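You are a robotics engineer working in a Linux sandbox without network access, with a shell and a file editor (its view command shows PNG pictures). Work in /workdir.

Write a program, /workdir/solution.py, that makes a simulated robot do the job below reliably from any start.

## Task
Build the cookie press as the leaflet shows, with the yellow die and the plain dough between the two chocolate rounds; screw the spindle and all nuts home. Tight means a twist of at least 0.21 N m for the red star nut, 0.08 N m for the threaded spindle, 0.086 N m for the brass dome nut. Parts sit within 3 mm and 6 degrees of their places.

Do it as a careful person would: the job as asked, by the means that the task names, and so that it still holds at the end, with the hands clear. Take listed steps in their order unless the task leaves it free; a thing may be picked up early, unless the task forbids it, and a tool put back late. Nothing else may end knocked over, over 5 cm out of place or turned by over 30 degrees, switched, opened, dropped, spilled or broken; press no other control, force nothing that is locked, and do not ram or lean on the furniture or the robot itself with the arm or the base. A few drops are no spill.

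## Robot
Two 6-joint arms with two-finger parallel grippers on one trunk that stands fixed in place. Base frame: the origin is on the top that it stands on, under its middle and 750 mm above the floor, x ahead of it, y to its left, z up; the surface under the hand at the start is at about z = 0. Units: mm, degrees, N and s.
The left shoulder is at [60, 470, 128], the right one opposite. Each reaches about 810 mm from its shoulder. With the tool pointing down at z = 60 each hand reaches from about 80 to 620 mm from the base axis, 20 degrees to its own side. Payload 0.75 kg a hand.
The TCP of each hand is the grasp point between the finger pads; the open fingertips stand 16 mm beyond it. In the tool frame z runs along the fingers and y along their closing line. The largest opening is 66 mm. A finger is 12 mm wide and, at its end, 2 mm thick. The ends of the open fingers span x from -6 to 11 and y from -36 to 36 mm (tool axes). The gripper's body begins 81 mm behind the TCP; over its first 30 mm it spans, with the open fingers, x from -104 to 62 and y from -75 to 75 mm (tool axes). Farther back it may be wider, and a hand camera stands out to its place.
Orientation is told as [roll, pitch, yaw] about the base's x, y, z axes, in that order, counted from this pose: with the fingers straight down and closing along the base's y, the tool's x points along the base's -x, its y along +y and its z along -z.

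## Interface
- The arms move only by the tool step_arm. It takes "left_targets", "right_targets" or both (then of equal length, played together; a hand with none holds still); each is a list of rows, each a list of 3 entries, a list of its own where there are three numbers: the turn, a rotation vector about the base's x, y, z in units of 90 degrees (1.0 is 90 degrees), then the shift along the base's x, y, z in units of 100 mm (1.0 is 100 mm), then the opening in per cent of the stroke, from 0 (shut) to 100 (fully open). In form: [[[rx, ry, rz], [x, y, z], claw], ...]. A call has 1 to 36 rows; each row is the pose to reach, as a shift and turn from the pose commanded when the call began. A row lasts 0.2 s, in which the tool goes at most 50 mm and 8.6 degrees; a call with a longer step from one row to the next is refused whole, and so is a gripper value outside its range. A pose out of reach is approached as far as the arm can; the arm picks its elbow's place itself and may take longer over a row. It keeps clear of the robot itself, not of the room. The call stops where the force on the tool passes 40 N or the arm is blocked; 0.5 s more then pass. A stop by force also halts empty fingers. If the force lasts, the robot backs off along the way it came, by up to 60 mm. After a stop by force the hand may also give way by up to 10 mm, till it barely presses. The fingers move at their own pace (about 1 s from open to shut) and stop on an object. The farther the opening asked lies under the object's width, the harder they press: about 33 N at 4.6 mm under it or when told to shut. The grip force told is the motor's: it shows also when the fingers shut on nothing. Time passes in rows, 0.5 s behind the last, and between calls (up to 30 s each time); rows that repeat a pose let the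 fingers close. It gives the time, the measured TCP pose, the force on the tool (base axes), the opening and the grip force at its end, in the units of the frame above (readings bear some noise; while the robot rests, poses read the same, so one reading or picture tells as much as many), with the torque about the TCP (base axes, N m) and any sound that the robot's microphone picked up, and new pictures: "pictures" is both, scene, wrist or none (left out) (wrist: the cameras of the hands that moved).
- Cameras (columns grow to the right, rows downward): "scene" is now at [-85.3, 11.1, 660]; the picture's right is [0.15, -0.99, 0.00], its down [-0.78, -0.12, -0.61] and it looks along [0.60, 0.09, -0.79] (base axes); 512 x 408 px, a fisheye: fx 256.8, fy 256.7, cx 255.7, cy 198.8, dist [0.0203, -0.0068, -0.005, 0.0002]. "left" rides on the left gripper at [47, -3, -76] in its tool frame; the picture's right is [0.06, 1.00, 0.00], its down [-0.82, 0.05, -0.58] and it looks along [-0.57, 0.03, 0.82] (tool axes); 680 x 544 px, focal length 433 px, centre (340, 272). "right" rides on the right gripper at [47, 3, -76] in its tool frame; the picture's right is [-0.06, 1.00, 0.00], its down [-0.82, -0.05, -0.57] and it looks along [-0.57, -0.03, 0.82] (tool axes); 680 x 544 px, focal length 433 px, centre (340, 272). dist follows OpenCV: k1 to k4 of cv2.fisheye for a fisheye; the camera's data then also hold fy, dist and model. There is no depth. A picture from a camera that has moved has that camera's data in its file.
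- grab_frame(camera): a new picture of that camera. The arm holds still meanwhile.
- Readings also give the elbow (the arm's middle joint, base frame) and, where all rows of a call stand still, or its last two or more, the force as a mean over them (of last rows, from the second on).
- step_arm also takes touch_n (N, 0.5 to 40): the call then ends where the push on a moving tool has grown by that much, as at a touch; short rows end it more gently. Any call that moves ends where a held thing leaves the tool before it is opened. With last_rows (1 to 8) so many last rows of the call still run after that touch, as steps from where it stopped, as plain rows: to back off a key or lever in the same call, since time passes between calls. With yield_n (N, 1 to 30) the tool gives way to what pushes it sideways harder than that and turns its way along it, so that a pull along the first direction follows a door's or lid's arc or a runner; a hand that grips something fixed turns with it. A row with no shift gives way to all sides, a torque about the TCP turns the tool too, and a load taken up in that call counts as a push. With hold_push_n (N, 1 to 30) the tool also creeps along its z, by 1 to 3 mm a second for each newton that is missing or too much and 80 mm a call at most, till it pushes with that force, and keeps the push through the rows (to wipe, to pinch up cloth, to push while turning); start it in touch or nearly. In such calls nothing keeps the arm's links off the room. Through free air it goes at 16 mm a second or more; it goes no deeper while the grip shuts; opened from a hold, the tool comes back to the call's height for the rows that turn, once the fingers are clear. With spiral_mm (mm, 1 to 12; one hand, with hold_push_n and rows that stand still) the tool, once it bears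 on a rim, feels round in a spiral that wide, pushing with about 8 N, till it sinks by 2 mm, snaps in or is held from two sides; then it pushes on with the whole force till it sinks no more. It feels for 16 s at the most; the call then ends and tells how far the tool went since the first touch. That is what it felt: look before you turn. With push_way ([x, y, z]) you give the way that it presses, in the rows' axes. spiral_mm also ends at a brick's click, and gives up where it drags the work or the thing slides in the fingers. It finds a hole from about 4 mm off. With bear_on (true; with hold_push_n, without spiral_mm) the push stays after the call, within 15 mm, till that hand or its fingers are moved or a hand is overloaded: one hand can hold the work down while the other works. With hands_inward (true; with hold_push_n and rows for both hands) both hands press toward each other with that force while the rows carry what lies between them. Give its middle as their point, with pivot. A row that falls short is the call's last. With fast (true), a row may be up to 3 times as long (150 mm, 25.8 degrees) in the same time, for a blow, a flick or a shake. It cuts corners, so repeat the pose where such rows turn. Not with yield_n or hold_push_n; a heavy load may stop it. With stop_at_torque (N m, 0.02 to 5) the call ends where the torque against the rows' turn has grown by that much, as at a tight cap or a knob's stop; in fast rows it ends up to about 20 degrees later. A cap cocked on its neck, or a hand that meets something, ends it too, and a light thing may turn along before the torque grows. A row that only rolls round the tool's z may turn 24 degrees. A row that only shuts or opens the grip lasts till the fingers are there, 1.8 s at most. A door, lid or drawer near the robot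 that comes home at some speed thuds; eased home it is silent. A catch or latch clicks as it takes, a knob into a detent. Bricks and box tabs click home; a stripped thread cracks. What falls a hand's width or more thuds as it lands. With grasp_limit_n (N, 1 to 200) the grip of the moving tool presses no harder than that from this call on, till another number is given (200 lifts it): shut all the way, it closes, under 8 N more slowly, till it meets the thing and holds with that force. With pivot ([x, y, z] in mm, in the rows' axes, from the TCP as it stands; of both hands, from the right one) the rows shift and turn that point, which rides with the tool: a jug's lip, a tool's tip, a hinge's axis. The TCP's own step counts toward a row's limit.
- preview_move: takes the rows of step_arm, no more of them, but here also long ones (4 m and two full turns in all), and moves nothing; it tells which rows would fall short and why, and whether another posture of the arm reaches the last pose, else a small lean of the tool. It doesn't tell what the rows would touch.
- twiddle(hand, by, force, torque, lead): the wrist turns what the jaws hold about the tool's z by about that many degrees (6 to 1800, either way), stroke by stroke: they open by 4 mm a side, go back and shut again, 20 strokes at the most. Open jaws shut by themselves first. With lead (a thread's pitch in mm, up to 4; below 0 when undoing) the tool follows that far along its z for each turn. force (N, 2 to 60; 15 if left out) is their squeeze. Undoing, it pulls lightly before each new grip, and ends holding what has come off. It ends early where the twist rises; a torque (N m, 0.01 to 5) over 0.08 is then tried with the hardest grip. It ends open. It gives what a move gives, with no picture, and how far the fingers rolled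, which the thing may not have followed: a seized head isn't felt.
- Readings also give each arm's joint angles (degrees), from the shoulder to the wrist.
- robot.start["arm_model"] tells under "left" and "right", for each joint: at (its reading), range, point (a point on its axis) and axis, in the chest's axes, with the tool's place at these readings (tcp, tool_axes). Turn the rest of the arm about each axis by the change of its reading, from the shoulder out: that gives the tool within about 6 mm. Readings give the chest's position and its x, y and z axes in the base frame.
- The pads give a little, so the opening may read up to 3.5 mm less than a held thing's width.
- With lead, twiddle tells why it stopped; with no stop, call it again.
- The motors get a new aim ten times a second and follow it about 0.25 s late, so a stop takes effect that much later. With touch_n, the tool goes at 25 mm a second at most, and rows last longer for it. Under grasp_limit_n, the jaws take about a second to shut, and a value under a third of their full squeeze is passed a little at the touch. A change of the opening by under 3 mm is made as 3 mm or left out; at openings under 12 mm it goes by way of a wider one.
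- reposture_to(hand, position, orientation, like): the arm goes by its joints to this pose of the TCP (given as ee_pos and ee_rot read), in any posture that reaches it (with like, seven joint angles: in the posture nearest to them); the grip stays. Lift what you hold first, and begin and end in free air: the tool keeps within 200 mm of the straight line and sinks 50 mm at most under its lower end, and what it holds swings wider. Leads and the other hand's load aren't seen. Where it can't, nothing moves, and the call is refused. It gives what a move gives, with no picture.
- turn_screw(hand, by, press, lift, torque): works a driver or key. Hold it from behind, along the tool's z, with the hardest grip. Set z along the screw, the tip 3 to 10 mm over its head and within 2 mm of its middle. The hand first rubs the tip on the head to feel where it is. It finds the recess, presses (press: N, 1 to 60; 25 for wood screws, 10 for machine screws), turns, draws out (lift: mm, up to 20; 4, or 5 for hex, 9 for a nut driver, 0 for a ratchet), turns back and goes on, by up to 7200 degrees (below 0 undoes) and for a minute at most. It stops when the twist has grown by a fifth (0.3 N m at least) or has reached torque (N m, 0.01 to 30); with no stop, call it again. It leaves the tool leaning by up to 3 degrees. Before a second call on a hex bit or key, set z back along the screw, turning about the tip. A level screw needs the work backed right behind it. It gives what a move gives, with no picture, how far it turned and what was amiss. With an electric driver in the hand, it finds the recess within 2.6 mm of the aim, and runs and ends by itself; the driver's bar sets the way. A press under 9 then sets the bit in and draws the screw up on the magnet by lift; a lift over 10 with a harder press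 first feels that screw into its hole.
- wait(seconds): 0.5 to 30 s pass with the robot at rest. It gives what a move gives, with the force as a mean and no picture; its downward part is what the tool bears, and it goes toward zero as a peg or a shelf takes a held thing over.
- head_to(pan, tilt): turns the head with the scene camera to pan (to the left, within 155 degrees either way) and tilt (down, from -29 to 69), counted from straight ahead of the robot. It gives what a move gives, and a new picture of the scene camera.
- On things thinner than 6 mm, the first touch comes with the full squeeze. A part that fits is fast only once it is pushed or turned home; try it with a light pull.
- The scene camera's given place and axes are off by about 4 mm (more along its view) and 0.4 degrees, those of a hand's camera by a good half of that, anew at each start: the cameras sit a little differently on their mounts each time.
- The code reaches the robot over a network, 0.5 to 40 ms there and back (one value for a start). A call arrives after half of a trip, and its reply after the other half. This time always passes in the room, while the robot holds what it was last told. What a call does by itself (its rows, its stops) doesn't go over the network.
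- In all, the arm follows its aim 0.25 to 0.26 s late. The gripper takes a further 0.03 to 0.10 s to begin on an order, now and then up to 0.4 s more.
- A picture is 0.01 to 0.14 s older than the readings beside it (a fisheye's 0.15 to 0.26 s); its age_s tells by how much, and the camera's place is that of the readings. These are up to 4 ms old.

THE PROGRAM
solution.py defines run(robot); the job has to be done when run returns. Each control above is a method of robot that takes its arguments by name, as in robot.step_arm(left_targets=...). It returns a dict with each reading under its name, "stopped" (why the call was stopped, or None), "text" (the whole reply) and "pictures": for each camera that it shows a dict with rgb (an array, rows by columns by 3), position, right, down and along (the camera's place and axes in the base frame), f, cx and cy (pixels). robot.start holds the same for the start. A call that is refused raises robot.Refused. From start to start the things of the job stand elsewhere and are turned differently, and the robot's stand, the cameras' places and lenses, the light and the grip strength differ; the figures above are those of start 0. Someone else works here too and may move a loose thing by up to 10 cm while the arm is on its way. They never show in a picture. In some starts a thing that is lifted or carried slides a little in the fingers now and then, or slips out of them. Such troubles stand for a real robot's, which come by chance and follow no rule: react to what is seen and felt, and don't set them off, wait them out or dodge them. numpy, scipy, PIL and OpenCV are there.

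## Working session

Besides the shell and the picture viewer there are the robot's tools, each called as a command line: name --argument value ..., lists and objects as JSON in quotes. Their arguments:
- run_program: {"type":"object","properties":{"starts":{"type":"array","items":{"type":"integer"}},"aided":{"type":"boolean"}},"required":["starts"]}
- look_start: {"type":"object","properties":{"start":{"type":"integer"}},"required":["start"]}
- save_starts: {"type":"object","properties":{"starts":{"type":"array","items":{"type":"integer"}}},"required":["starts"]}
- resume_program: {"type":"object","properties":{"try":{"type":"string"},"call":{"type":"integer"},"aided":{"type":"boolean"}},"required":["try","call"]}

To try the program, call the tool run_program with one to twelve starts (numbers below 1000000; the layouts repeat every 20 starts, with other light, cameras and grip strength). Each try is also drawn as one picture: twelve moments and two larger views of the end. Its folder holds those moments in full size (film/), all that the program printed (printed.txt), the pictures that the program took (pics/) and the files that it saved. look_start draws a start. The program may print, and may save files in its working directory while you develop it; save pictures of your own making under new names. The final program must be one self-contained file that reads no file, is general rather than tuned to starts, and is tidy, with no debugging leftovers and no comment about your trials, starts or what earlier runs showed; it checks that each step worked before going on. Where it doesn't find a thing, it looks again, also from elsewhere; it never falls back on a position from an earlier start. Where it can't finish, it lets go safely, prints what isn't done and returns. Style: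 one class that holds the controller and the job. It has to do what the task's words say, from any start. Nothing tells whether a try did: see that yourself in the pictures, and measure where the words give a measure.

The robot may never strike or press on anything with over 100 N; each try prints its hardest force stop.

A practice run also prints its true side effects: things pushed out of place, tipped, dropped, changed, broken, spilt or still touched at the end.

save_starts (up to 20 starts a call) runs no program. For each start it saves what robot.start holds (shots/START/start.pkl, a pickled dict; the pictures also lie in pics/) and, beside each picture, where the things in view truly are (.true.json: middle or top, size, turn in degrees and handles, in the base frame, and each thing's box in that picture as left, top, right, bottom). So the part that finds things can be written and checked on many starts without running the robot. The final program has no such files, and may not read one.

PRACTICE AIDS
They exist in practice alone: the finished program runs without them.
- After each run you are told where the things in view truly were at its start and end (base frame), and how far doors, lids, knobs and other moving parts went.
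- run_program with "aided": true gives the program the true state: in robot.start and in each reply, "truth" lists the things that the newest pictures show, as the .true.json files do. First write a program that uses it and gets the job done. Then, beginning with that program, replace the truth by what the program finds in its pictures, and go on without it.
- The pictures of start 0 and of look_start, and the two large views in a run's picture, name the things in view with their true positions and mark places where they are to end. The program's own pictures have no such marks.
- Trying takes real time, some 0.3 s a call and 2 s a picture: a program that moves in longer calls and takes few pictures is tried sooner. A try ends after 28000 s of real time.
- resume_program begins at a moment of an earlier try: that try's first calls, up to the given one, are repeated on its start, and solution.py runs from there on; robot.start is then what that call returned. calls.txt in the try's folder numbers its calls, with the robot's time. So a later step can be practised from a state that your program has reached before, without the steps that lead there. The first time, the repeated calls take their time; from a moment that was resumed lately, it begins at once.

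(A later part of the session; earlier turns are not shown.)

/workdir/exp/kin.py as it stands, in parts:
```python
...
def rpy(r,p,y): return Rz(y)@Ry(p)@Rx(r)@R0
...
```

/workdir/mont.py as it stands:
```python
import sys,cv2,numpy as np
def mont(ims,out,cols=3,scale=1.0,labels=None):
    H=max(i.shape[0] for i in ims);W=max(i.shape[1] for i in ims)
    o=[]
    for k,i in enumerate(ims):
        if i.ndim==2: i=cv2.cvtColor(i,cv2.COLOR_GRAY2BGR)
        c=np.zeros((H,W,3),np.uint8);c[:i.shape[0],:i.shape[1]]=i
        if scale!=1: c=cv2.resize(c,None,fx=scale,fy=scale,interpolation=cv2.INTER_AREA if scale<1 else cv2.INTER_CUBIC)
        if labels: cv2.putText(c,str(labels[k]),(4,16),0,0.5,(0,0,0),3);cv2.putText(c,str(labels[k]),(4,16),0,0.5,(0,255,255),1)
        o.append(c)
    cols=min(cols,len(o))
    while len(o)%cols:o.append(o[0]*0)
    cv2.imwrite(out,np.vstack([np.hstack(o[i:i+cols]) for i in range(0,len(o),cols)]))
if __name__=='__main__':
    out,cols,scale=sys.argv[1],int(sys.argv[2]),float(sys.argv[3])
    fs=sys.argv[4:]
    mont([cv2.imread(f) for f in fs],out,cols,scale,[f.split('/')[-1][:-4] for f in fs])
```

```bash
cd /workdir; ls runs; cut -c1-220 runs/004*/printed.txt
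```

```text
002_start7
003_start0
004_start0
right cmd [ 300 -250  220] [0. 0. 0.] got [300.0, -250.1, 226.0] [0.3, 0.1, -0.3] F [4.5, 5.4, 2.8] q [42.3, -6.5, 0.0, 97.9, 0.3, 88.5, 42.6] w 66.0 0.1 None 2.2
left cmd [420 340 290] [  0. -20. -10.] got [422.5, 340.6, 287.6] [-0.3, -19.5, -9.6] F [7.2, -2.9, 3.7] q [21.6, -7.0, 0.0, 88.7, -3.7, 79.2, 12.0] w 66.0 0.1 None 3.7
left cmd [490 190 290] [  0. -25. -10.] got [490.6, 192.9, 283.7] [0.4, -24.5, -10.2] F [-8.3, 7.0, -5.5] q [37.1, 17.1, 0.0, 59.8, -11.3, 81.3, 26.5] w 66.0 0.0 None 5.7
left cmd [510  90 275] [ -0. -30. -25.] got [509.8, 91.3, 269.4] [0.0, -29.6, -24.6] F [-10.6, 9.2, -6.9] q [43.1, 31.5, 0.0, 40.9, -9.2, 79.5, 17.9] w 66.0 0.1 None 7.2
left cmd [500  20 270] [  0. -35. -35.] got [499.6, 23.2, 262.3] [-0.1, -34.2, -35.0] F [-10.6, 11.3, -6.6] q [47.7, 39.2, 0.0, 30.3, -7.2, 77.1, 12.1] w 66.0 0.1 None 8.6
left cmd [540 200 250] [  0. -25. -15.] got [542.3, 199.8, 238.5] [0.4, -24.1, -15.4] F [11.1, -6.7, 3.9] q [31.8, 24.3, 0.0, 57.3, -7.3, 75.5, 16.8] w 66.0 0.1 None 10.5
left cmd [550 210 160] [  0. -25. -15.] got [547.0, 206.4, 160.1] [-0.1, -25.0, -15.4] F [3.2, -1.7, 3.4] q [30.7, 23.5, 0.0, 73.8, -7.4, 58.7, 17.8] w 66.0 0.0 None 12.1
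left cmd [540 200 260] [  0. -25. -15.] got [536.7, 199.1, 255.8] [0.0, -24.5, -14.5] F [-9.1, 6.7, -4.8] q [32.2, 23.6, 0.0, 55.2, -7.4, 77.9, 17.7] w 66.0 0.0 None 13.6
left cmd [420 340 290] [  0. -20. -10.] got [425.1, 336.6, 286.2] [-0.1, -20.0, -10.0] F [6.8, -3.1, 3.9] q [22.2, -6.7, 0.0, 88.8, -4.1, 78.4, 12.3] w 66.0 0.0 None 15.6
left cmd [400 400 200] [0. 0. 0.] got [399.0, 400.4, 203.4] [-0.3, -0.7, -0.1] F [1.7, -0.6, 2.8] q [11.5, -2.8, 0.0, 98.1, 0.2, 84.0, 11.4] w 66.0 0.0 None 17.1
left cmd [400 400 200] [  0.   0. -40.] got [398.0, 400.2, 201.9] [-0.5, -0.6, -40.0] F [-0.9, -1.3, 0.3] q [11.3, -2.7, 0.0, 98.2, 0.7, 84.3, -28.9] w 66.0 0.0 None 19.1
left cmd [400 400 200] [  0.   0. -80.] got [395.0, 401.1, 199.5] [-1.6, -0.5, -79.7] F [-6.0, 0.9, -3.4] q [11.1, -2.1, 0.0, 98.0, 1.0, 85.4, -68.7] w 66.0 0.1 None 21.0
left cmd [400 400 200] [   0.    0. -120.] got [396.3, 401.6, 199.1] [-1.7, -1.4, -119.3] F [-6.3, 2.3, -3.8] q [11.1, -1.4, 0.0, 97.3, 0.7, 86.2, -108.4] w 66.0 0.0 None 22.9
left cmd [400 400 200] [  0.   0. -40.] got [400.0, 400.7, 198.6] [-1.0, 0.1, -40.4] F [7.5, -0.6, 3.0] q [11.1, -1.7, 0.0, 97.7, 0.8, 84.6, -29.4] w 66.0 0.1 None 25.9
left cmd [400 400 200] [ 0.  0. 40.] got [400.1, 400.9, 198.2] [0.6, -0.3, 39.7] F [6.7, -0.4, 2.2] q [11.8, -1.8, 0.0, 97.9, -0.6, 84.2, 51.6] w 66.0 0.1 None 28.8
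left cmd [400 400 200] [ 0.  0. 90.] got [397.6, 401.4, 198.4] [0.8, -1.2, 89.6] F [-1.0, 1.6, -1.6] q [12.1, -1.8, 0.0, 97.9, -1.0, 84.9, 101.8] w 66.0 0.0 None 31.2
left cmd [400 400 200] [0. 0. 0.] got [400.4, 398.8, 198.1] [0.0, 0.1, 0.2] F [4.1, -1.7, 0.3] q [11.8, -1.9, 0.0, 98.0, 0.0, 84.0, 11.9] w 66.0 0.1 None 34.5
left cmd [300 400 200] [ 0. 20.  0.] got [301.9, 400.3, 201.3] [-0.1, 19.6, 0.2] F [7.1, -0.1, 0.6] q [12.6, -7.5, 0.0, 105.9, 4.4, 100.8, 12.9] w 66.0 0.1 None 36.1
left cmd [300 300 160] [0. 0. 0.] got [298.2, 301.9, 161.0] [0.3, -0.2, 0.0] F [4.5, -3.3, 1.6] q [35.4, -11.2, 0.0, 115.3, -0.4, 75.9, 35.5] w 66.0 0.0 None 37.6
left cmd [300 300 100] [ -0. -20. -20.] got [298.0, 303.6, 103.9] [-0.3, -20.0, -19.7] F [4.3, -2.6, 0.1] q [39.3, -18.9, 0.0, 136.6, -9.2, 43.7, 25.2] w 66.0 0.0 None 39.4
left cmd [250 250 100] [  0.   0. -45.] got [246.5, 253.7, 102.8] [0.1, 0.1, -44.4] F [-2.9, 4.0, -1.7] q [49.3, -8.2, 0.0, 124.1, -0.1, 64.3, 4.9] w 66.0 0.1 None 41.1
left cmd [250 250 250] [  0.   0. -45.] got [248.3, 250.1, 248.7] [-0.2, 0.5, -44.8] F [-1.6, 2.1, -4.3] q [49.3, -12.8, 0.0, 100.0, 0.2, 93.4, 4.5] w 66.0 0.2 None 42.9
left cmd [200 100 250] [0. 0. 0.] got [200.6, 101.3, 246.1] [0.9, -0.6, 0.0] F [-2.7, 7.8, -4.9] q [69.5, 7.5, 0.0, 77.1, -0.8, 96.1, 69.4] w 66.0 0.0 None 45.0
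left cmd [200   0 240] [  0.   0. -45.] got [201.6, 1.7, 236.3] [0.4, 0.1, -44.3] F [-4.0, 13.0, -5.8] q [73.3, 29.6, 0.0, 45.6, -0.3, 105.0, 28.8] w 66.0 0.0 None 47.2
left cmd [200   0 150] [  0.   0. -45.] got [202.3, -0.7, 140.7] [0.6, 0.6, -44.4] F [3.6, -10.7, 0.6] q [73.3, 28.5, 0.0, 65.8, -0.3, 86.5, 28.8] w 66.0 0.1 None 48.7
left cmd [200   0 100] [ -0. -20. -45.] got [199.6, 2.9, 92.2] [0.8, -19.3, -45.2] F [1.9, -9.5, -0.8] q [77.8, 18.9, 0.0, 92.9, -13.7, 53.0, 39.6] w 66.0 0.0 None 50.3
left cmd [200   0 150] [ 0.  0. 30.] got [198.3, 2.4, 146.9] [1.0, -1.7, 29.2] F [-3.4, 10.3, -2.4] q [74.1, 27.9, 0.0, 65.7, -1.4, 87.8, 103.4] w 66.0 0.1 None 53.2
left cmd [200 150 200] [ 0.  0. 45.] got [200.6, 144.1, 197.8] [0.9, -1.6, 44.5] F [2.0, -7.1, 2.3] q [67.3, 0.4, 0.0, 95.4, -1.1, 85.7, 111.9] w 66.0 0.1 None 55.0
left cmd [250 400 200] [20.  0.  0.] got [251.2, 401.2, 204.9] [20.0, -0.5, -0.2] F [2.2, -4.5, 2.1] q [35.9, -23.3, 0.0, 119.9, -16.4, 94.8, 36.0] w 66.0 0.0 None 57.3
left cmd [250 400 200] [-20.   0.   0.] got [250.0, 401.3, 203.5] [-20.0, -0.2, 0.5] F [3.7, -1.2, 2.0] q [0.2, -32.4, 0.0, 126.6, 20.0, 85.7, -0.8] w 66.0 0.1 None 59.2
left cmd [250 400 250] [0. 0. 0.] got [246.8, 402.3, 249.8] [-0.1, -0.4, -0.1] F [-2.6, 2.8, -4.3] q [20.0, -30.4, 0.0, 114.2, 0.0, 95.9, 19.8] w 66.0 0.1 None 60.8
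right cmd [ 450 -150  220] [  0. -20.  20.] got [444.8, -149.4, 219.8] [1.1, -19.2, 19.7] F [-7.5, -6.2, -3.4] q [42.3, 15.7, 0.0, 72.9, -6.5, 73.3, 23.2] w 66.0 0.0 None 62.7
right cmd [530 -60 230] [  0. -30.  20.] got [529.8, -63.1, 228.3] [0.9, -28.9, 19.7] F [-10.7, -11.2, -6.3] q [44.3, 42.5, 0.0, 29.3, -10.9, 81.4, 23.4] w 66.0 0.1 None 64.5
right cmd [530 -60 160] [  0. -30.  20.] got [529.7, -61.6, 145.2] [0.1, -28.4, 20.5] F [11.9, 11.2, 1.6] q [44.6, 38.8, 0.0, 51.8, -12.5, 63.6, 27.1] w 66.0 0.1 None 65.8
right cmd [ 450 -150  220] [  0. -20.  20.] got [448.9, -148.2, 215.9] [0.7, -19.2, 20.3] F [8.1, 7.8, 1.7] q [42.1, 16.6, 0.0, 72.3, -6.7, 73.1, 22.6] w 66.0 0.0 None 67.6
right cmd [ 380 -200  180] [0. 0. 0.] got [380.7, -199.2, 180.6] [0.1, 0.3, 0.4] F [7.0, 5.5, 0.9] q [40.1, 12.2, 0.0, 83.2, 0.3, 84.8, 39.6] w 66.0 0.1 None 69.3
right cmd [ 380 -200  180] [ 0.  0. 40.] got [378.0, -201.5, 181.9] [1.3, 1.1, 39.8] F [-4.0, -2.7, -2.9] q [39.6, 12.1, 0.0, 83.1, 1.3, 85.9, -0.3] w 66.0 0.1 None 71.3
right cmd [ 380 -200  180] [ 0.  0. 80.] got [376.5, -202.7, 183.7] [2.1, 0.4, 79.7] F [-7.2, -5.3, -3.7] q [39.5, 12.2, 0.0, 82.7, 1.3, 86.9, -40.3] w 66.0 0.0 None 73.2
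right cmd [ 380 -200  180] [  0.   0. 130.] got [377.9, -204.1, 184.2] [2.6, -0.7, 129.4] F [-3.7, -3.8, -2.4] q [39.6, 12.7, 0.0, 81.8, 0.7, 88.0, -89.9] w 66.0 0.0 None 75.5
right cmd [ 380 -200  180] [ 0.  0. 40.] got [379.5, -199.5, 179.1] [1.4, 0.8, 40.7] F [6.9, 5.2, 1.3] q [39.6, 12.5, 0.0, 83.2, 1.4, 85.2, -1.3] w 66.0 0.0 None 78.9
right cmd [ 380 -200  180] [  0.   0. -40.] got [380.1, -202.1, 180.3] [-0.4, -0.5, -39.9] F [2.9, 2.5, 0.0] q [40.2, 11.9, 0.0, 83.8, -0.5, 84.7, 80.1] w 66.0 0.1 None 81.8
right cmd [ 380 -200  180] [  0.   0. -90.] got [378.0, -203.7, 182.7] [0.1, -1.8, -89.7] F [-4.5, -5.7, -2.1] q [40.7, 11.8, 0.0, 83.3, -1.4, 85.9, 130.4] w 66.0 0.1 None 84.2
right cmd [ 380 -200  180] [0. 0. 0.] got [378.7, -199.8, 179.9] [0.2, 0.3, -0.3] F [7.0, 6.8, 3.0] q [40.1, 11.8, 0.0, 83.9, 0.3, 84.4, 40.3] w 66.0 0.2 None 87.5
right cmd [ 300 -200  160] [ 0. 20.  0.] got [299.7, -202.7, 160.9] [0.1, 19.9, -0.4] F [7.5, 5.5, 0.4] q [40.8, 10.6, 0.0, 91.5, 13.1, 93.0, 40.2] w 66.0 0.0 None 89.1
right cmd [ 300 -200  100] [0. 0. 0.] got [295.9, -202.4, 103.7] [0.2, 0.4, 0.2] F [4.9, 5.5, 0.4] q [48.3, 4.3, 0.0, 109.0, 0.5, 66.8, 47.9] w 66.0 0.1 None 90.6
right cmd [ 300 -200   70] [  0. -20.  20.] got [297.5, -203.7, 74.0] [0.6, -19.6, 19.8] F [3.9, 5.1, -0.9] q [54.1, -1.9, 0.0, 125.8, -16.1, 40.5, 45.0] w 66.0 0.1 None 92.4
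right cmd [ 380 -220   80] [ 0.  0. 30.] got [377.0, -223.4, 85.5] [1.0, 0.3, 29.6] F [-6.6, -5.1, -1.4] q [37.3, 13.4, 0.0, 100.3, 1.2, 66.5, 7.2] w 66.0 0.0 None 93.9
right cmd [ 440 -270   80] [0. 0. 0.] got [434.0, -273.0, 85.7] [0.7, 0.5, 0.5] F [-6.7, -3.6, -2.3] q [27.4, 17.0, 0.0, 94.9, 1.0, 68.2, 26.5] w 66.0 0.0 None 95.7
right cmd [ 440 -270  120] [0. 0. 0.] got [434.5, -272.9, 115.7] [0.2, 1.5, 0.3] F [-0.8, 0.2, -3.7] q [27.3, 16.0, 0.0, 90.4, 0.9, 74.9, 26.7] w 66.0 0.1 None 96.8
right cmd [ 370 -110  110] [  0. -20.  40.] got [366.6, -112.9, 114.9] [1.2, -19.6, 39.5] F [-0.6, 0.5, 1.2] q [50.3, 12.5, 0.0, 97.9, -3.1, 50.2, 12.2] w 66.0 0.0 None 99.0
right cmd [300 -80  80] [ -0. -20.  50.] got [298.3, -85.2, 78.9] [1.0, -19.0, 49.9] F [0.7, 1.4, -1.6] q [59.1, 12.4, 0.0, 105.5, -2.9, 43.2, 10.8] w 66.0 0.0 None 100.5
right cmd [ 250 -250  100] [ 0.  0. 45.] got [246.8, -249.5, 104.9] [1.1, -0.1, 44.9] F [3.7, 5.8, 0.3] q [48.9, -7.9, 0.0, 123.3, 1.2, 64.5, 3.4] w 66.0 0.0 None 102.5
right cmd [ 250 -250  250] [ 0.  0. 45.] got [247.2, -253.2, 251.2] [1.1, 1.0, 45.1] F [0.8, 0.0, -3.3] q [48.4, -13.0, 0.0, 99.8, 1.2, 94.3, 3.3] w 66.0 0.0 None 104.2
right cmd [ 200 -100  250] [0. 0. 0.] got [198.8, -104.4, 253.1] [0.2, -0.3, 0.2] F [-2.4, -8.4, -5.2] q [69.3, 6.3, 0.0, 77.4, -0.1, 96.1, 69.1] w 66.0 0.1 None 106.4
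right cmd [200   0 240] [ 0.  0. 45.] got [201.1, -2.5, 242.9] [0.5, 0.4, 44.3] F [-4.4, -12.4, -7.2] q [72.9, 29.8, 0.0, 44.0, 0.7, 106.3, 28.8] w 66.0 0.1 None 108.5
right cmd [200   0 150] [ 0.  0. 45.] got [200.2, -1.4, 146.4] [0.2, 0.9, 44.4] F [3.4, 11.6, 1.8] q [73.1, 27.7, 0.0, 66.0, 0.7, 87.0, 28.6] w 66.0 0.1 None 110.1
right cmd [200   0 100] [  0. -20.  45.] got [200.9, -4.1, 97.9] [0.4, -19.0, 45.2] F [2.9, 8.6, -0.1] q [77.1, 18.2, 0.0, 92.9, -12.0, 53.1, 37.6] w 66.0 0.0 None 111.6
right cmd [200   0 150] [  0.   0. -30.] got [197.0, -4.8, 152.2] [-0.3, -1.4, -29.4] F [-2.6, -9.4, -3.1] q [74.1, 26.6, 0.0, 66.8, -1.2, 87.2, 103.5] w 66.0 0.0 None 114.6
right cmd [ 200 -150  200] [  0.   0. -45.] got [199.1, -147.0, 202.9] [0.0, -1.3, -44.5] F [2.7, 6.4, 1.9] q [67.4, -1.0, 0.0, 96.0, -1.2, 85.4, 111.9] w 66.0 0.1 None 116.3
right cmd [ 250 -300  200] [20.  0.  0.] got [250.2, -300.4, 206.9] [20.9, -0.4, -0.4] F [4.0, 3.2, 2.1] q [27.5, -27.6, 0.0, 122.9, 18.9, 75.0, 24.4] w 66.0 0.0 None 118.7
right cmd [ 250 -300  200] [-20.   0.   0.] got [247.6, -304.2, 206.8] [-19.4, 0.1, 0.2] F [-2.9, -4.7, -3.6] q [51.0, -11.0, 0.0, 108.5, -12.1, 97.8, 50.8] w 66.0 0.0 None 120.6
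right cmd [ 250 -300  250] [0. 0. 0.] got [247.5, -303.3, 252.7] [-0.1, 0.4, 0.0] F [-1.5, 0.9, -3.6] q [41.5, -20.1, 0.0, 105.8, 0.2, 94.6, 41.5] w 66.0 0.1 None 122.2
left cmd [180 130 120] [0. 0. 0.] got [179.9, 135.9, 118.5] [1.0, -0.5, 0.0] F [-1.1, 5.5, -0.6] q [70.7, 3.3, 0.0, 107.3, -0.8, 70.1, 71.0] w 66.0 0.1 None 124.3
right cmd [ 180 -100  200] [  0. -50.  90.] got [179.9, -100.5, 209.1] [1.5, -50.5, 89.8] F [-0.8, 1.3, 3.7] q [60.0, -17.9, 0.0, 126.5, 45.9, 34.4, -60.7] w 66.0 0.1 None 127.8
left cmd [180 130 120] [  0.   0. -45.] got [178.5, 131.4, 118.8] [0.1, 0.0, -44.7] F [0.5, -2.6, 1.2] q [70.7, 3.5, 0.0, 107.0, -0.1, 69.5, 26.1] w 66.0 0.1 None 129.6
right cmd [ 180. -100.  200.] [  0. -50.  90.] got [179.7, -100.7, 208.5] [1.6, -50.5, 89.8] F [-0.1, -0.9, 3.1] q [60.0, -17.8, 0.0, 126.6, 46.0, 34.4, -60.8] w 66.0 0.1 None 130.7
left cmd [180 130 120] [  0.   0. -90.] got [177.2, 132.2, 119.0] [-0.8, 0.1, -89.8] F [-1.6, 0.2, -0.1] q [70.5, 3.5, 0.0, 107.0, 0.7, 69.8, -19.7] w 66.0 0.1 None 132.5
right cmd [ 180. -100.  200.] [  0. -50.  90.] got [179.5, -100.6, 207.9] [1.6, -50.4, 89.7] F [-0.2, -0.7, 1.8] q [60.0, -17.8, 0.0, 126.6, 46.0, 34.4, -60.8] w 66.0 0.1 None 133.6
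left cmd [180 130 120] [   0.    0. -135.] got [176.5, 134.1, 120.0] [-1.5, -0.6, -135.1] F [-2.1, 3.9, -1.0] q [70.2, 3.6, 0.0, 106.8, 1.1, 70.8, -65.3] w 66.0 0.2 None 135.3
right cmd [ 180. -100.  200.] [  0. -50.  90.] got [179.4, -100.7, 207.4] [1.6, -50.4, 89.7] F [-0.4, 0.5, 2.7] q [60.0, -17.8, 0.0, 126.7, 46.0, 34.4, -60.8] w 66.0 0.1 None 136.5
left cmd [180 130 120] [   0.    0. -180.] got [178.0, 134.5, 120.5] [-1.5, -1.4, -179.8] F [-1.9, 3.9, -0.9] q [70.2, 4.0, 0.0, 106.1, 0.8, 71.8, -109.9] w 66.0 0.0 None 138.2
right cmd [ 180. -100.  200.] [  0. -50.  90.] got [179.8, -101.0, 206.9] [1.7, -50.3, 89.7] F [-0.3, -0.8, 2.8] q [60.0, -17.8, 0.0, 126.7, 46.0, 34.4, -60.9] w 66.0 0.0 None 139.4
left cmd [180. 130. 120.] [   0.    0. -180.] got [178.5, 133.8, 120.9] [-1.5, -1.3, -179.9] F [0.7, 1.8, 0.4] q [70.2, 4.1, 0.0, 105.9, 0.7, 71.9, -110.1] w 0.0 23.1 None 141.3
right cmd [ 180. -100.  200.] [  0. -50.  90.] got [179.5, -101.1, 206.6] [1.7, -50.3, 89.6] F [-0.8, -0.2, 2.2] q [60.0, -17.8, 0.0, 126.8, 46.0, 34.4, -60.9] w 66.0 0.0 None 142.5
right cmd [ 180. -100.  200.] [  0. -50.  90.] got [179.7, -101.4, 206.3] [1.5, -50.2, 89.9] F [-0.5, -1.0, 0.0] q [60.0, -17.8, 0.0, 126.8, 45.8, 34.4, -60.9] w 50.0 0.1 None 143.8
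right cmd [ 180. -100.  200.] [  0. -50.  90.] got [180.0, -101.5, 206.0] [1.4, -50.1, 89.8] F [-0.8, 0.4, 0.7] q [60.0, -17.8, 0.0, 126.8, 45.7, 34.3, -60.7] w 33.0 0.1 None 145.2
right cmd [ 180. -100.  200.] [  0. -50.  90.] got [179.8, -102.0, 205.5] [1.4, -49.9, 89.9] F [-0.3, -2.2, 0.0] q [60.0, -17.8, 0.0, 126.8, 45.4, 34.4, -60.6] w 16.0 0.1 None 146.5
right cmd [ 180. -100.  200.] [  0. -50.  90.] got [178.7, -101.3, 206.1] [2.1, -50.2, 89.6] F [-2.3, -1.5, 1.5] q [60.0, -17.7, 0.0, 126.8, 46.2, 34.6, -61.0] w 0.0 25.6 None 147.9
```

```bash
cd /workdir; cat > lg.py <<'EOF'
import pickle,glob,sys,numpy as np,cv2
sys.path.insert(0,'/workdir/exp')
from kin import *
from mont import mont
np.set_printoptions(suppress=True,precision=2,linewidth=200)
def views(run):
    log=pickle.load(open(glob.glob(f'/workdir/runs/{run}*/log.pkl')[0],'rb'));V=[]
    for n,L in enumerate(log):
        for h,c in (L.get('pictures') or {}).items():
            if h=='scene':continue
            V.append(dict(h=h,n=n,q=np.array(L[h+'_joint angles']),p=np.array(L[h+'_ee_pos']),R=rpy(*L[h+'_ee_rot']),im=np.ascontiguousarray(c['rgb'][...,::-1]),cp=np.array(c['position']),cR=np.array([c['right'],c['down'],c['along']]).T,w=L[h+'_gripper_width'],F=np.array(L[h+'_ft_force']),T=np.array(L[h+'_ft_torque']),truth=L.get('truth')))
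    return V
EOF
python3 -c "
from lg import *
V=views('004');print(len(V))
mont([V[i]['im'][::-1,::-1].copy() for i in (4,5,6,7,8,35)],'v/a.png',3,1,[4,5,6,7,8,35])
mont([V[i]['im'][::-1,::-1].copy() for i in range(64,73)],'v/b.png',3,1,list(range(64,73)))
"
```

```text
75
```

View /workdir/v/a.png

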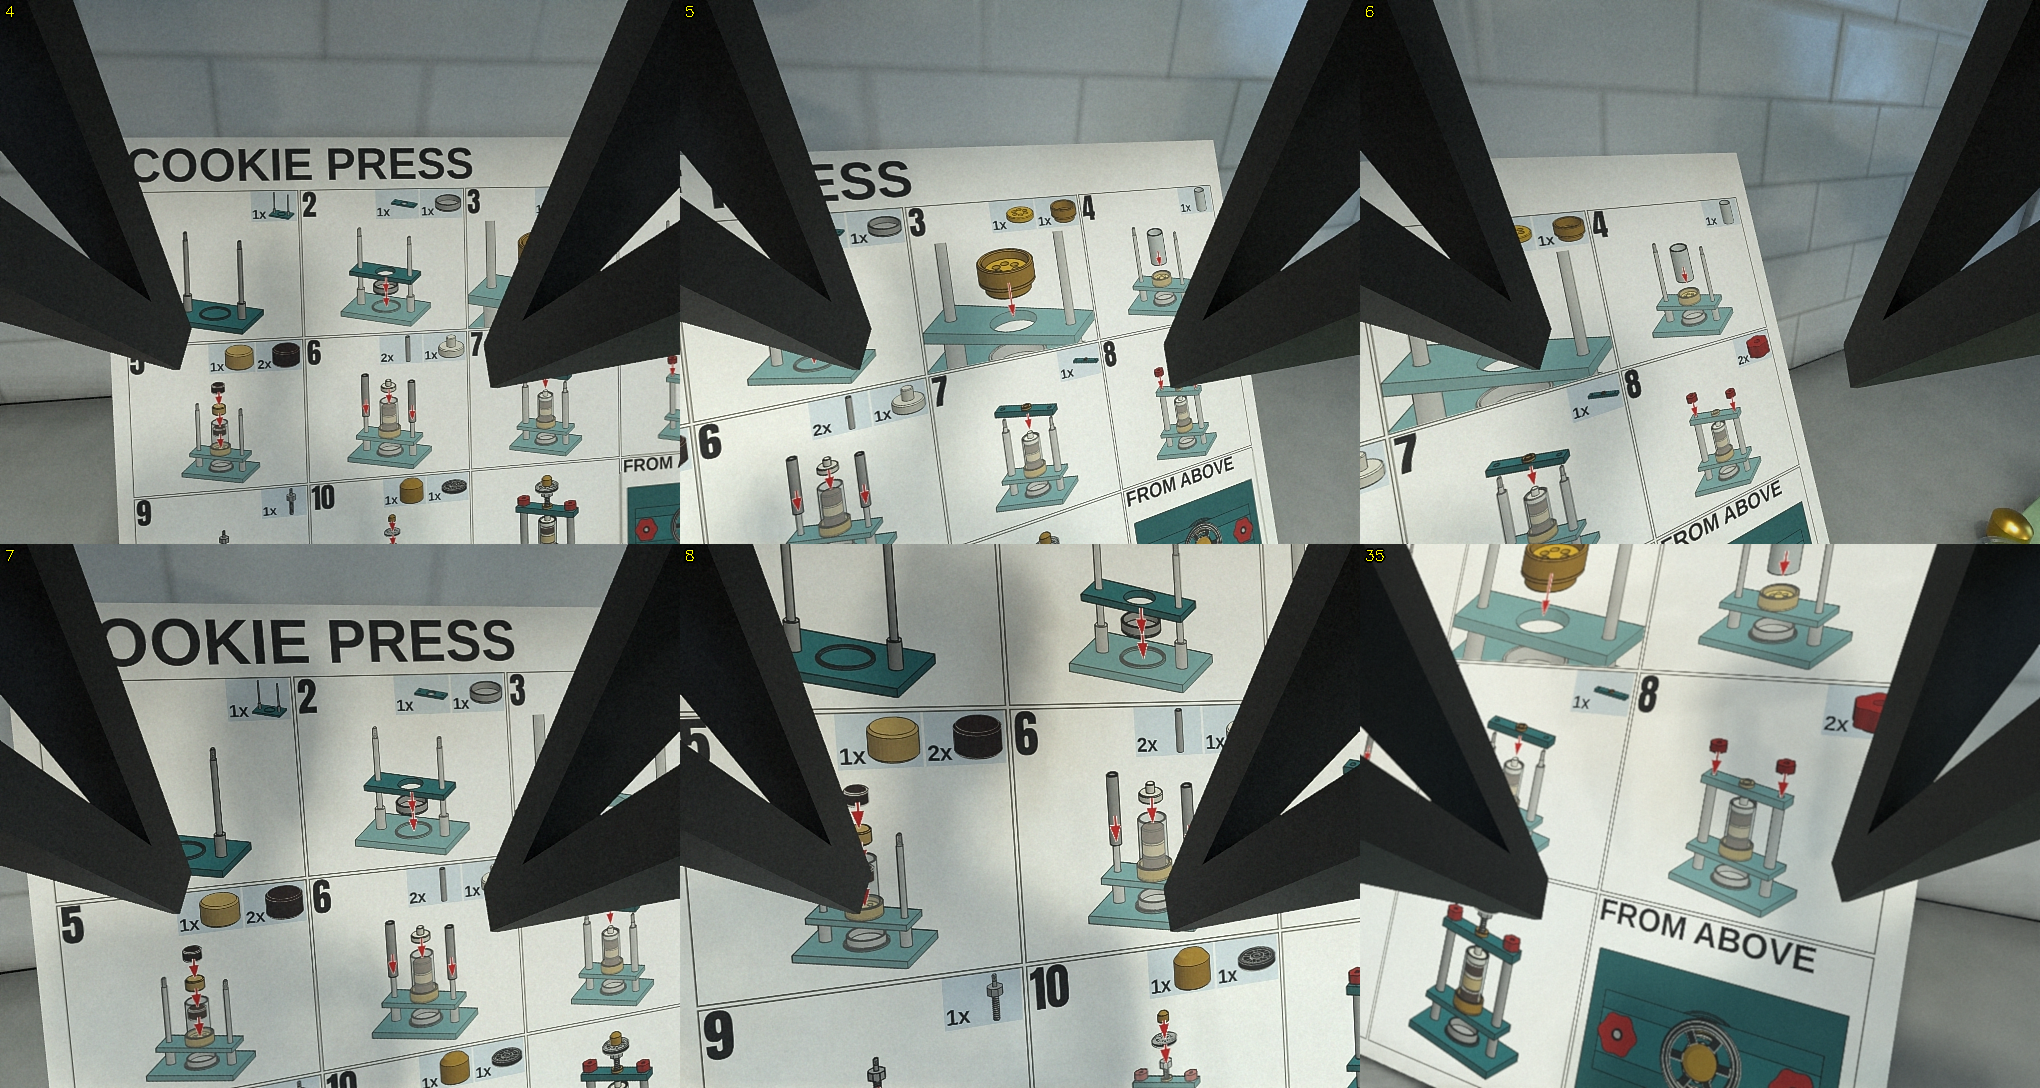

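View /workdir/v/b.png

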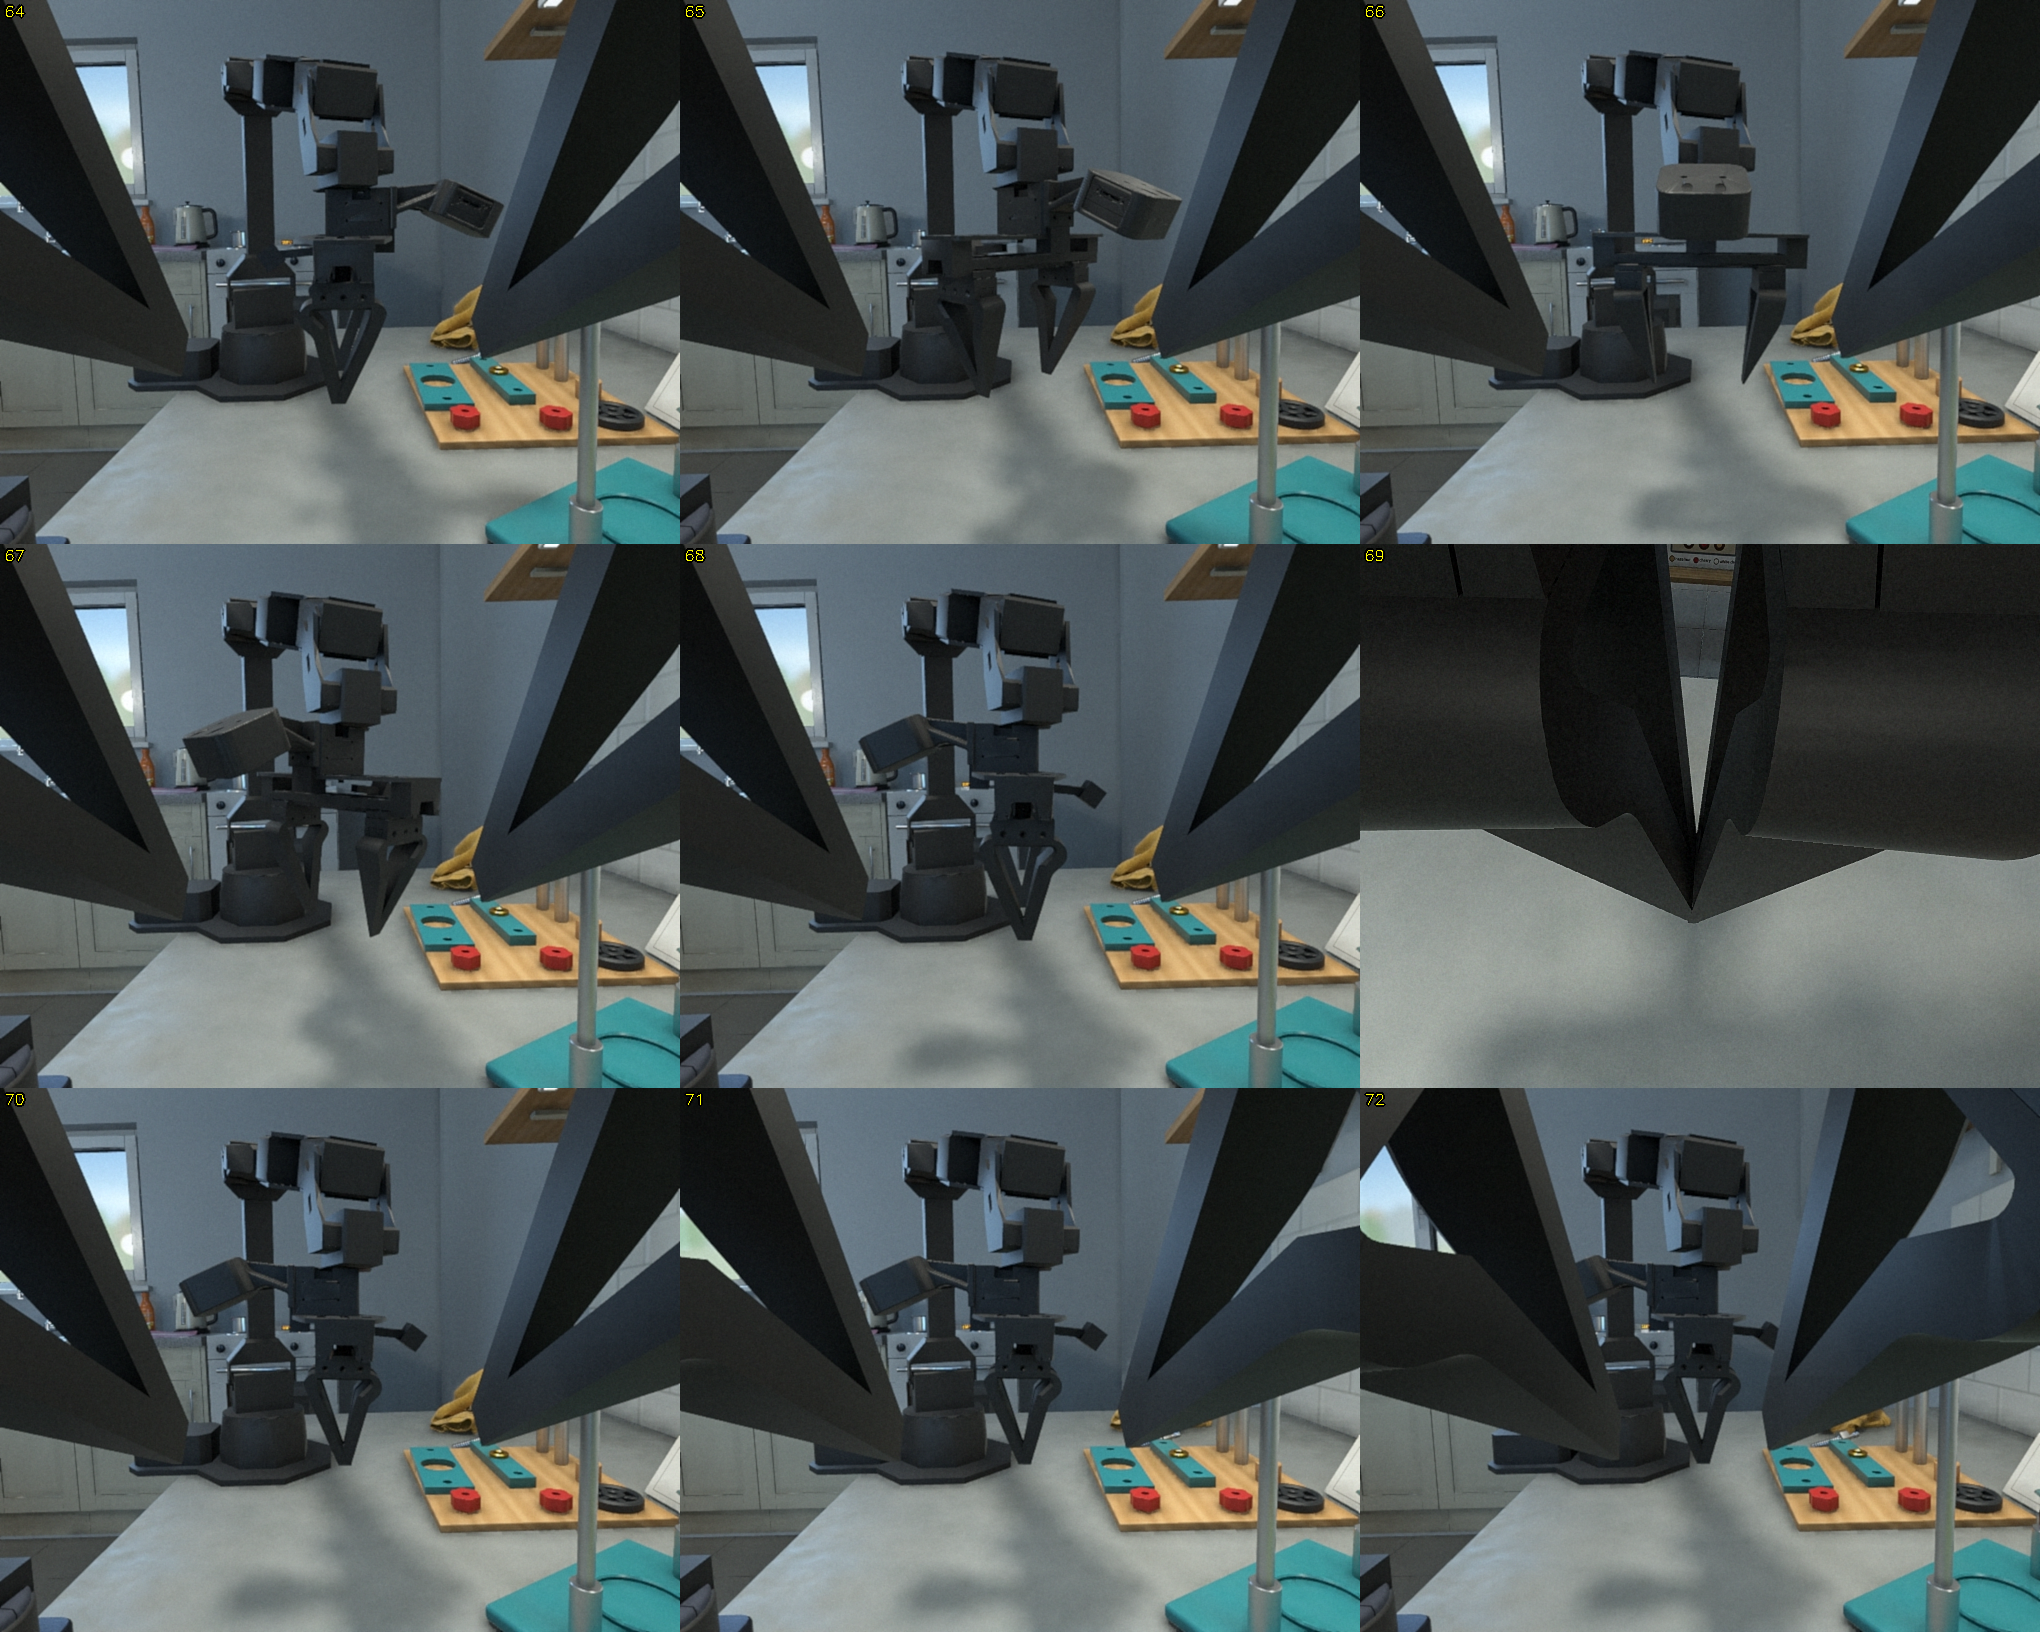

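```bash
cd /workdir
cat > ba0.py <<'EOF'
from lg import *
import scipy.sparse as sp, scipy.sparse.linalg as spl
F=433.4;C=np.array([339.5,271.5])
def feats(v):
    g=cv2.cvtColor(v['im'],cv2.COLOR_BGR2GRAY)
    m=np.full(g.shape,255,np.uint8)
    dx=0 if v['h']=='left' else 4
    cv2.fillPoly(m,[np.array([[0,195],[205,145],[220,230],[120,544],[0,544]]),np.array([[680,195],[495,160],[478,215],[615,544],[680,544]])],0)
    k,d=cv2.SIFT_create(1500,contrastThreshold=0.02).detectAndCompute(g,m)
    return np.array([x.pt for x in k])-0.25,d
def tracks(V):
    Fs=[feats(v) for v in V]
    par={}
    def find(a):
        while par.setdefault(a,a)!=a:
            par[a]=par[par[a]];a=par[a]
        return a
    bf=cv2.BFMatcher()
    for i in range(len(V)):
        for j in range(i):
            if Fs[i][1] is None or Fs[j][1] is None or min(len(Fs[i][1]),len(Fs[j][1]))<8: continue
            m=[a for a,b in bf.knnMatch(Fs[i][1],Fs[j][1],k=2) if a.distance<0.75*b.distance]
            if len(m)<8:continue
            ia=np.array([a.queryIdx for a in m]);ib=np.array([a.trainIdx for a in m])
            a=np.c_[(Fs[i][0][ia]-C)/F,np.ones(len(m))];b=np.c_[(Fs[j][0][ib]-C)/F,np.ones(len(m))]
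            da=a@V[i]['cR'].T;db=b@V[j]['cR'].T
            def hit(v,d):
                t=-(v['cp'][2]-15)/np.minimum(d[:,2],-1e-3)
                n=np.array([-.8,0,.6]);t2=((np.array([535,0,0])-v['cp'])@n)/np.minimum(d@n,-1e-3)
                X2=v['cp']+t2[:,None]*d
                return np.where(((t2<t)&(X2[:,1]>-130)&(X2[:,1]<330))[:,None],X2,v['cp']+t[:,None]*d)
            k=np.linalg.norm(hit(V[i],da)-hit(V[j],db),axis=1)<45
            if k.sum()<10:continue
            E,inl=cv2.findEssentialMat(a[k,:2],b[k,:2],np.eye(3),cv2.RANSAC,0.999,1/F)
            if inl is None or inl.sum()<10:continue
            for x,y in zip(ia[k][inl[:,0]>0],ib[k][inl[:,0]>0]): par[find((i,x))]=find((j,y))
    T={}
    for a in list(par): T.setdefault(find(a),[]).append(a)
    T=[t for t in T.values() if len(t)>=3 and len(set(i for i,_ in t))==len(t)]
    ci=np.array([i for t in T for i,_ in t]);pi=np.array([n for n,t in enumerate(T) for _ in t]);uv=np.array([Fs[i][0][k] for t in T for i,k in t])
    X=np.array([hit(V[t[0][0]],(np.r_[(Fs[t[0][0]][0][t[0][1]]-C)/F,1]@V[t[0][0]]['cR'].T)[None])[0] for t in T])
    return ci,pi,uv,X
if __name__=='__main__':
    V=views('004')[:64]
    ci,pi,uv,X=tracks(V);print(len(X),np.bincount(ci))
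    pickle.dump((ci,pi,uv,X),open('/tmp/tr.pkl','wb'))
EOF
time python3 ba0.py; python3 -c "
from lg import *
V=views('004')
I=[20,23,45,46,47,48,49,51,52]
mont([V[i]['im'][::-1,::-1].copy() for i in I],'v/a.png',3,1,I)"
```

```text
1579 [238  98 101 170 292 231 151 260 118 277 184  68 160 106   3 169  33  15  64  27  72 139   0 106 168  65  25  23  65  32   9  93  82 312 308 238 317  98 261  98  23 250  18  19  92  24  28 185  14
   4   7 391 184  20 216 224 177  56 111  43  30 120  31  65]
real	0m14.212s
user	0m20.634s
sys	0m0.963s
```

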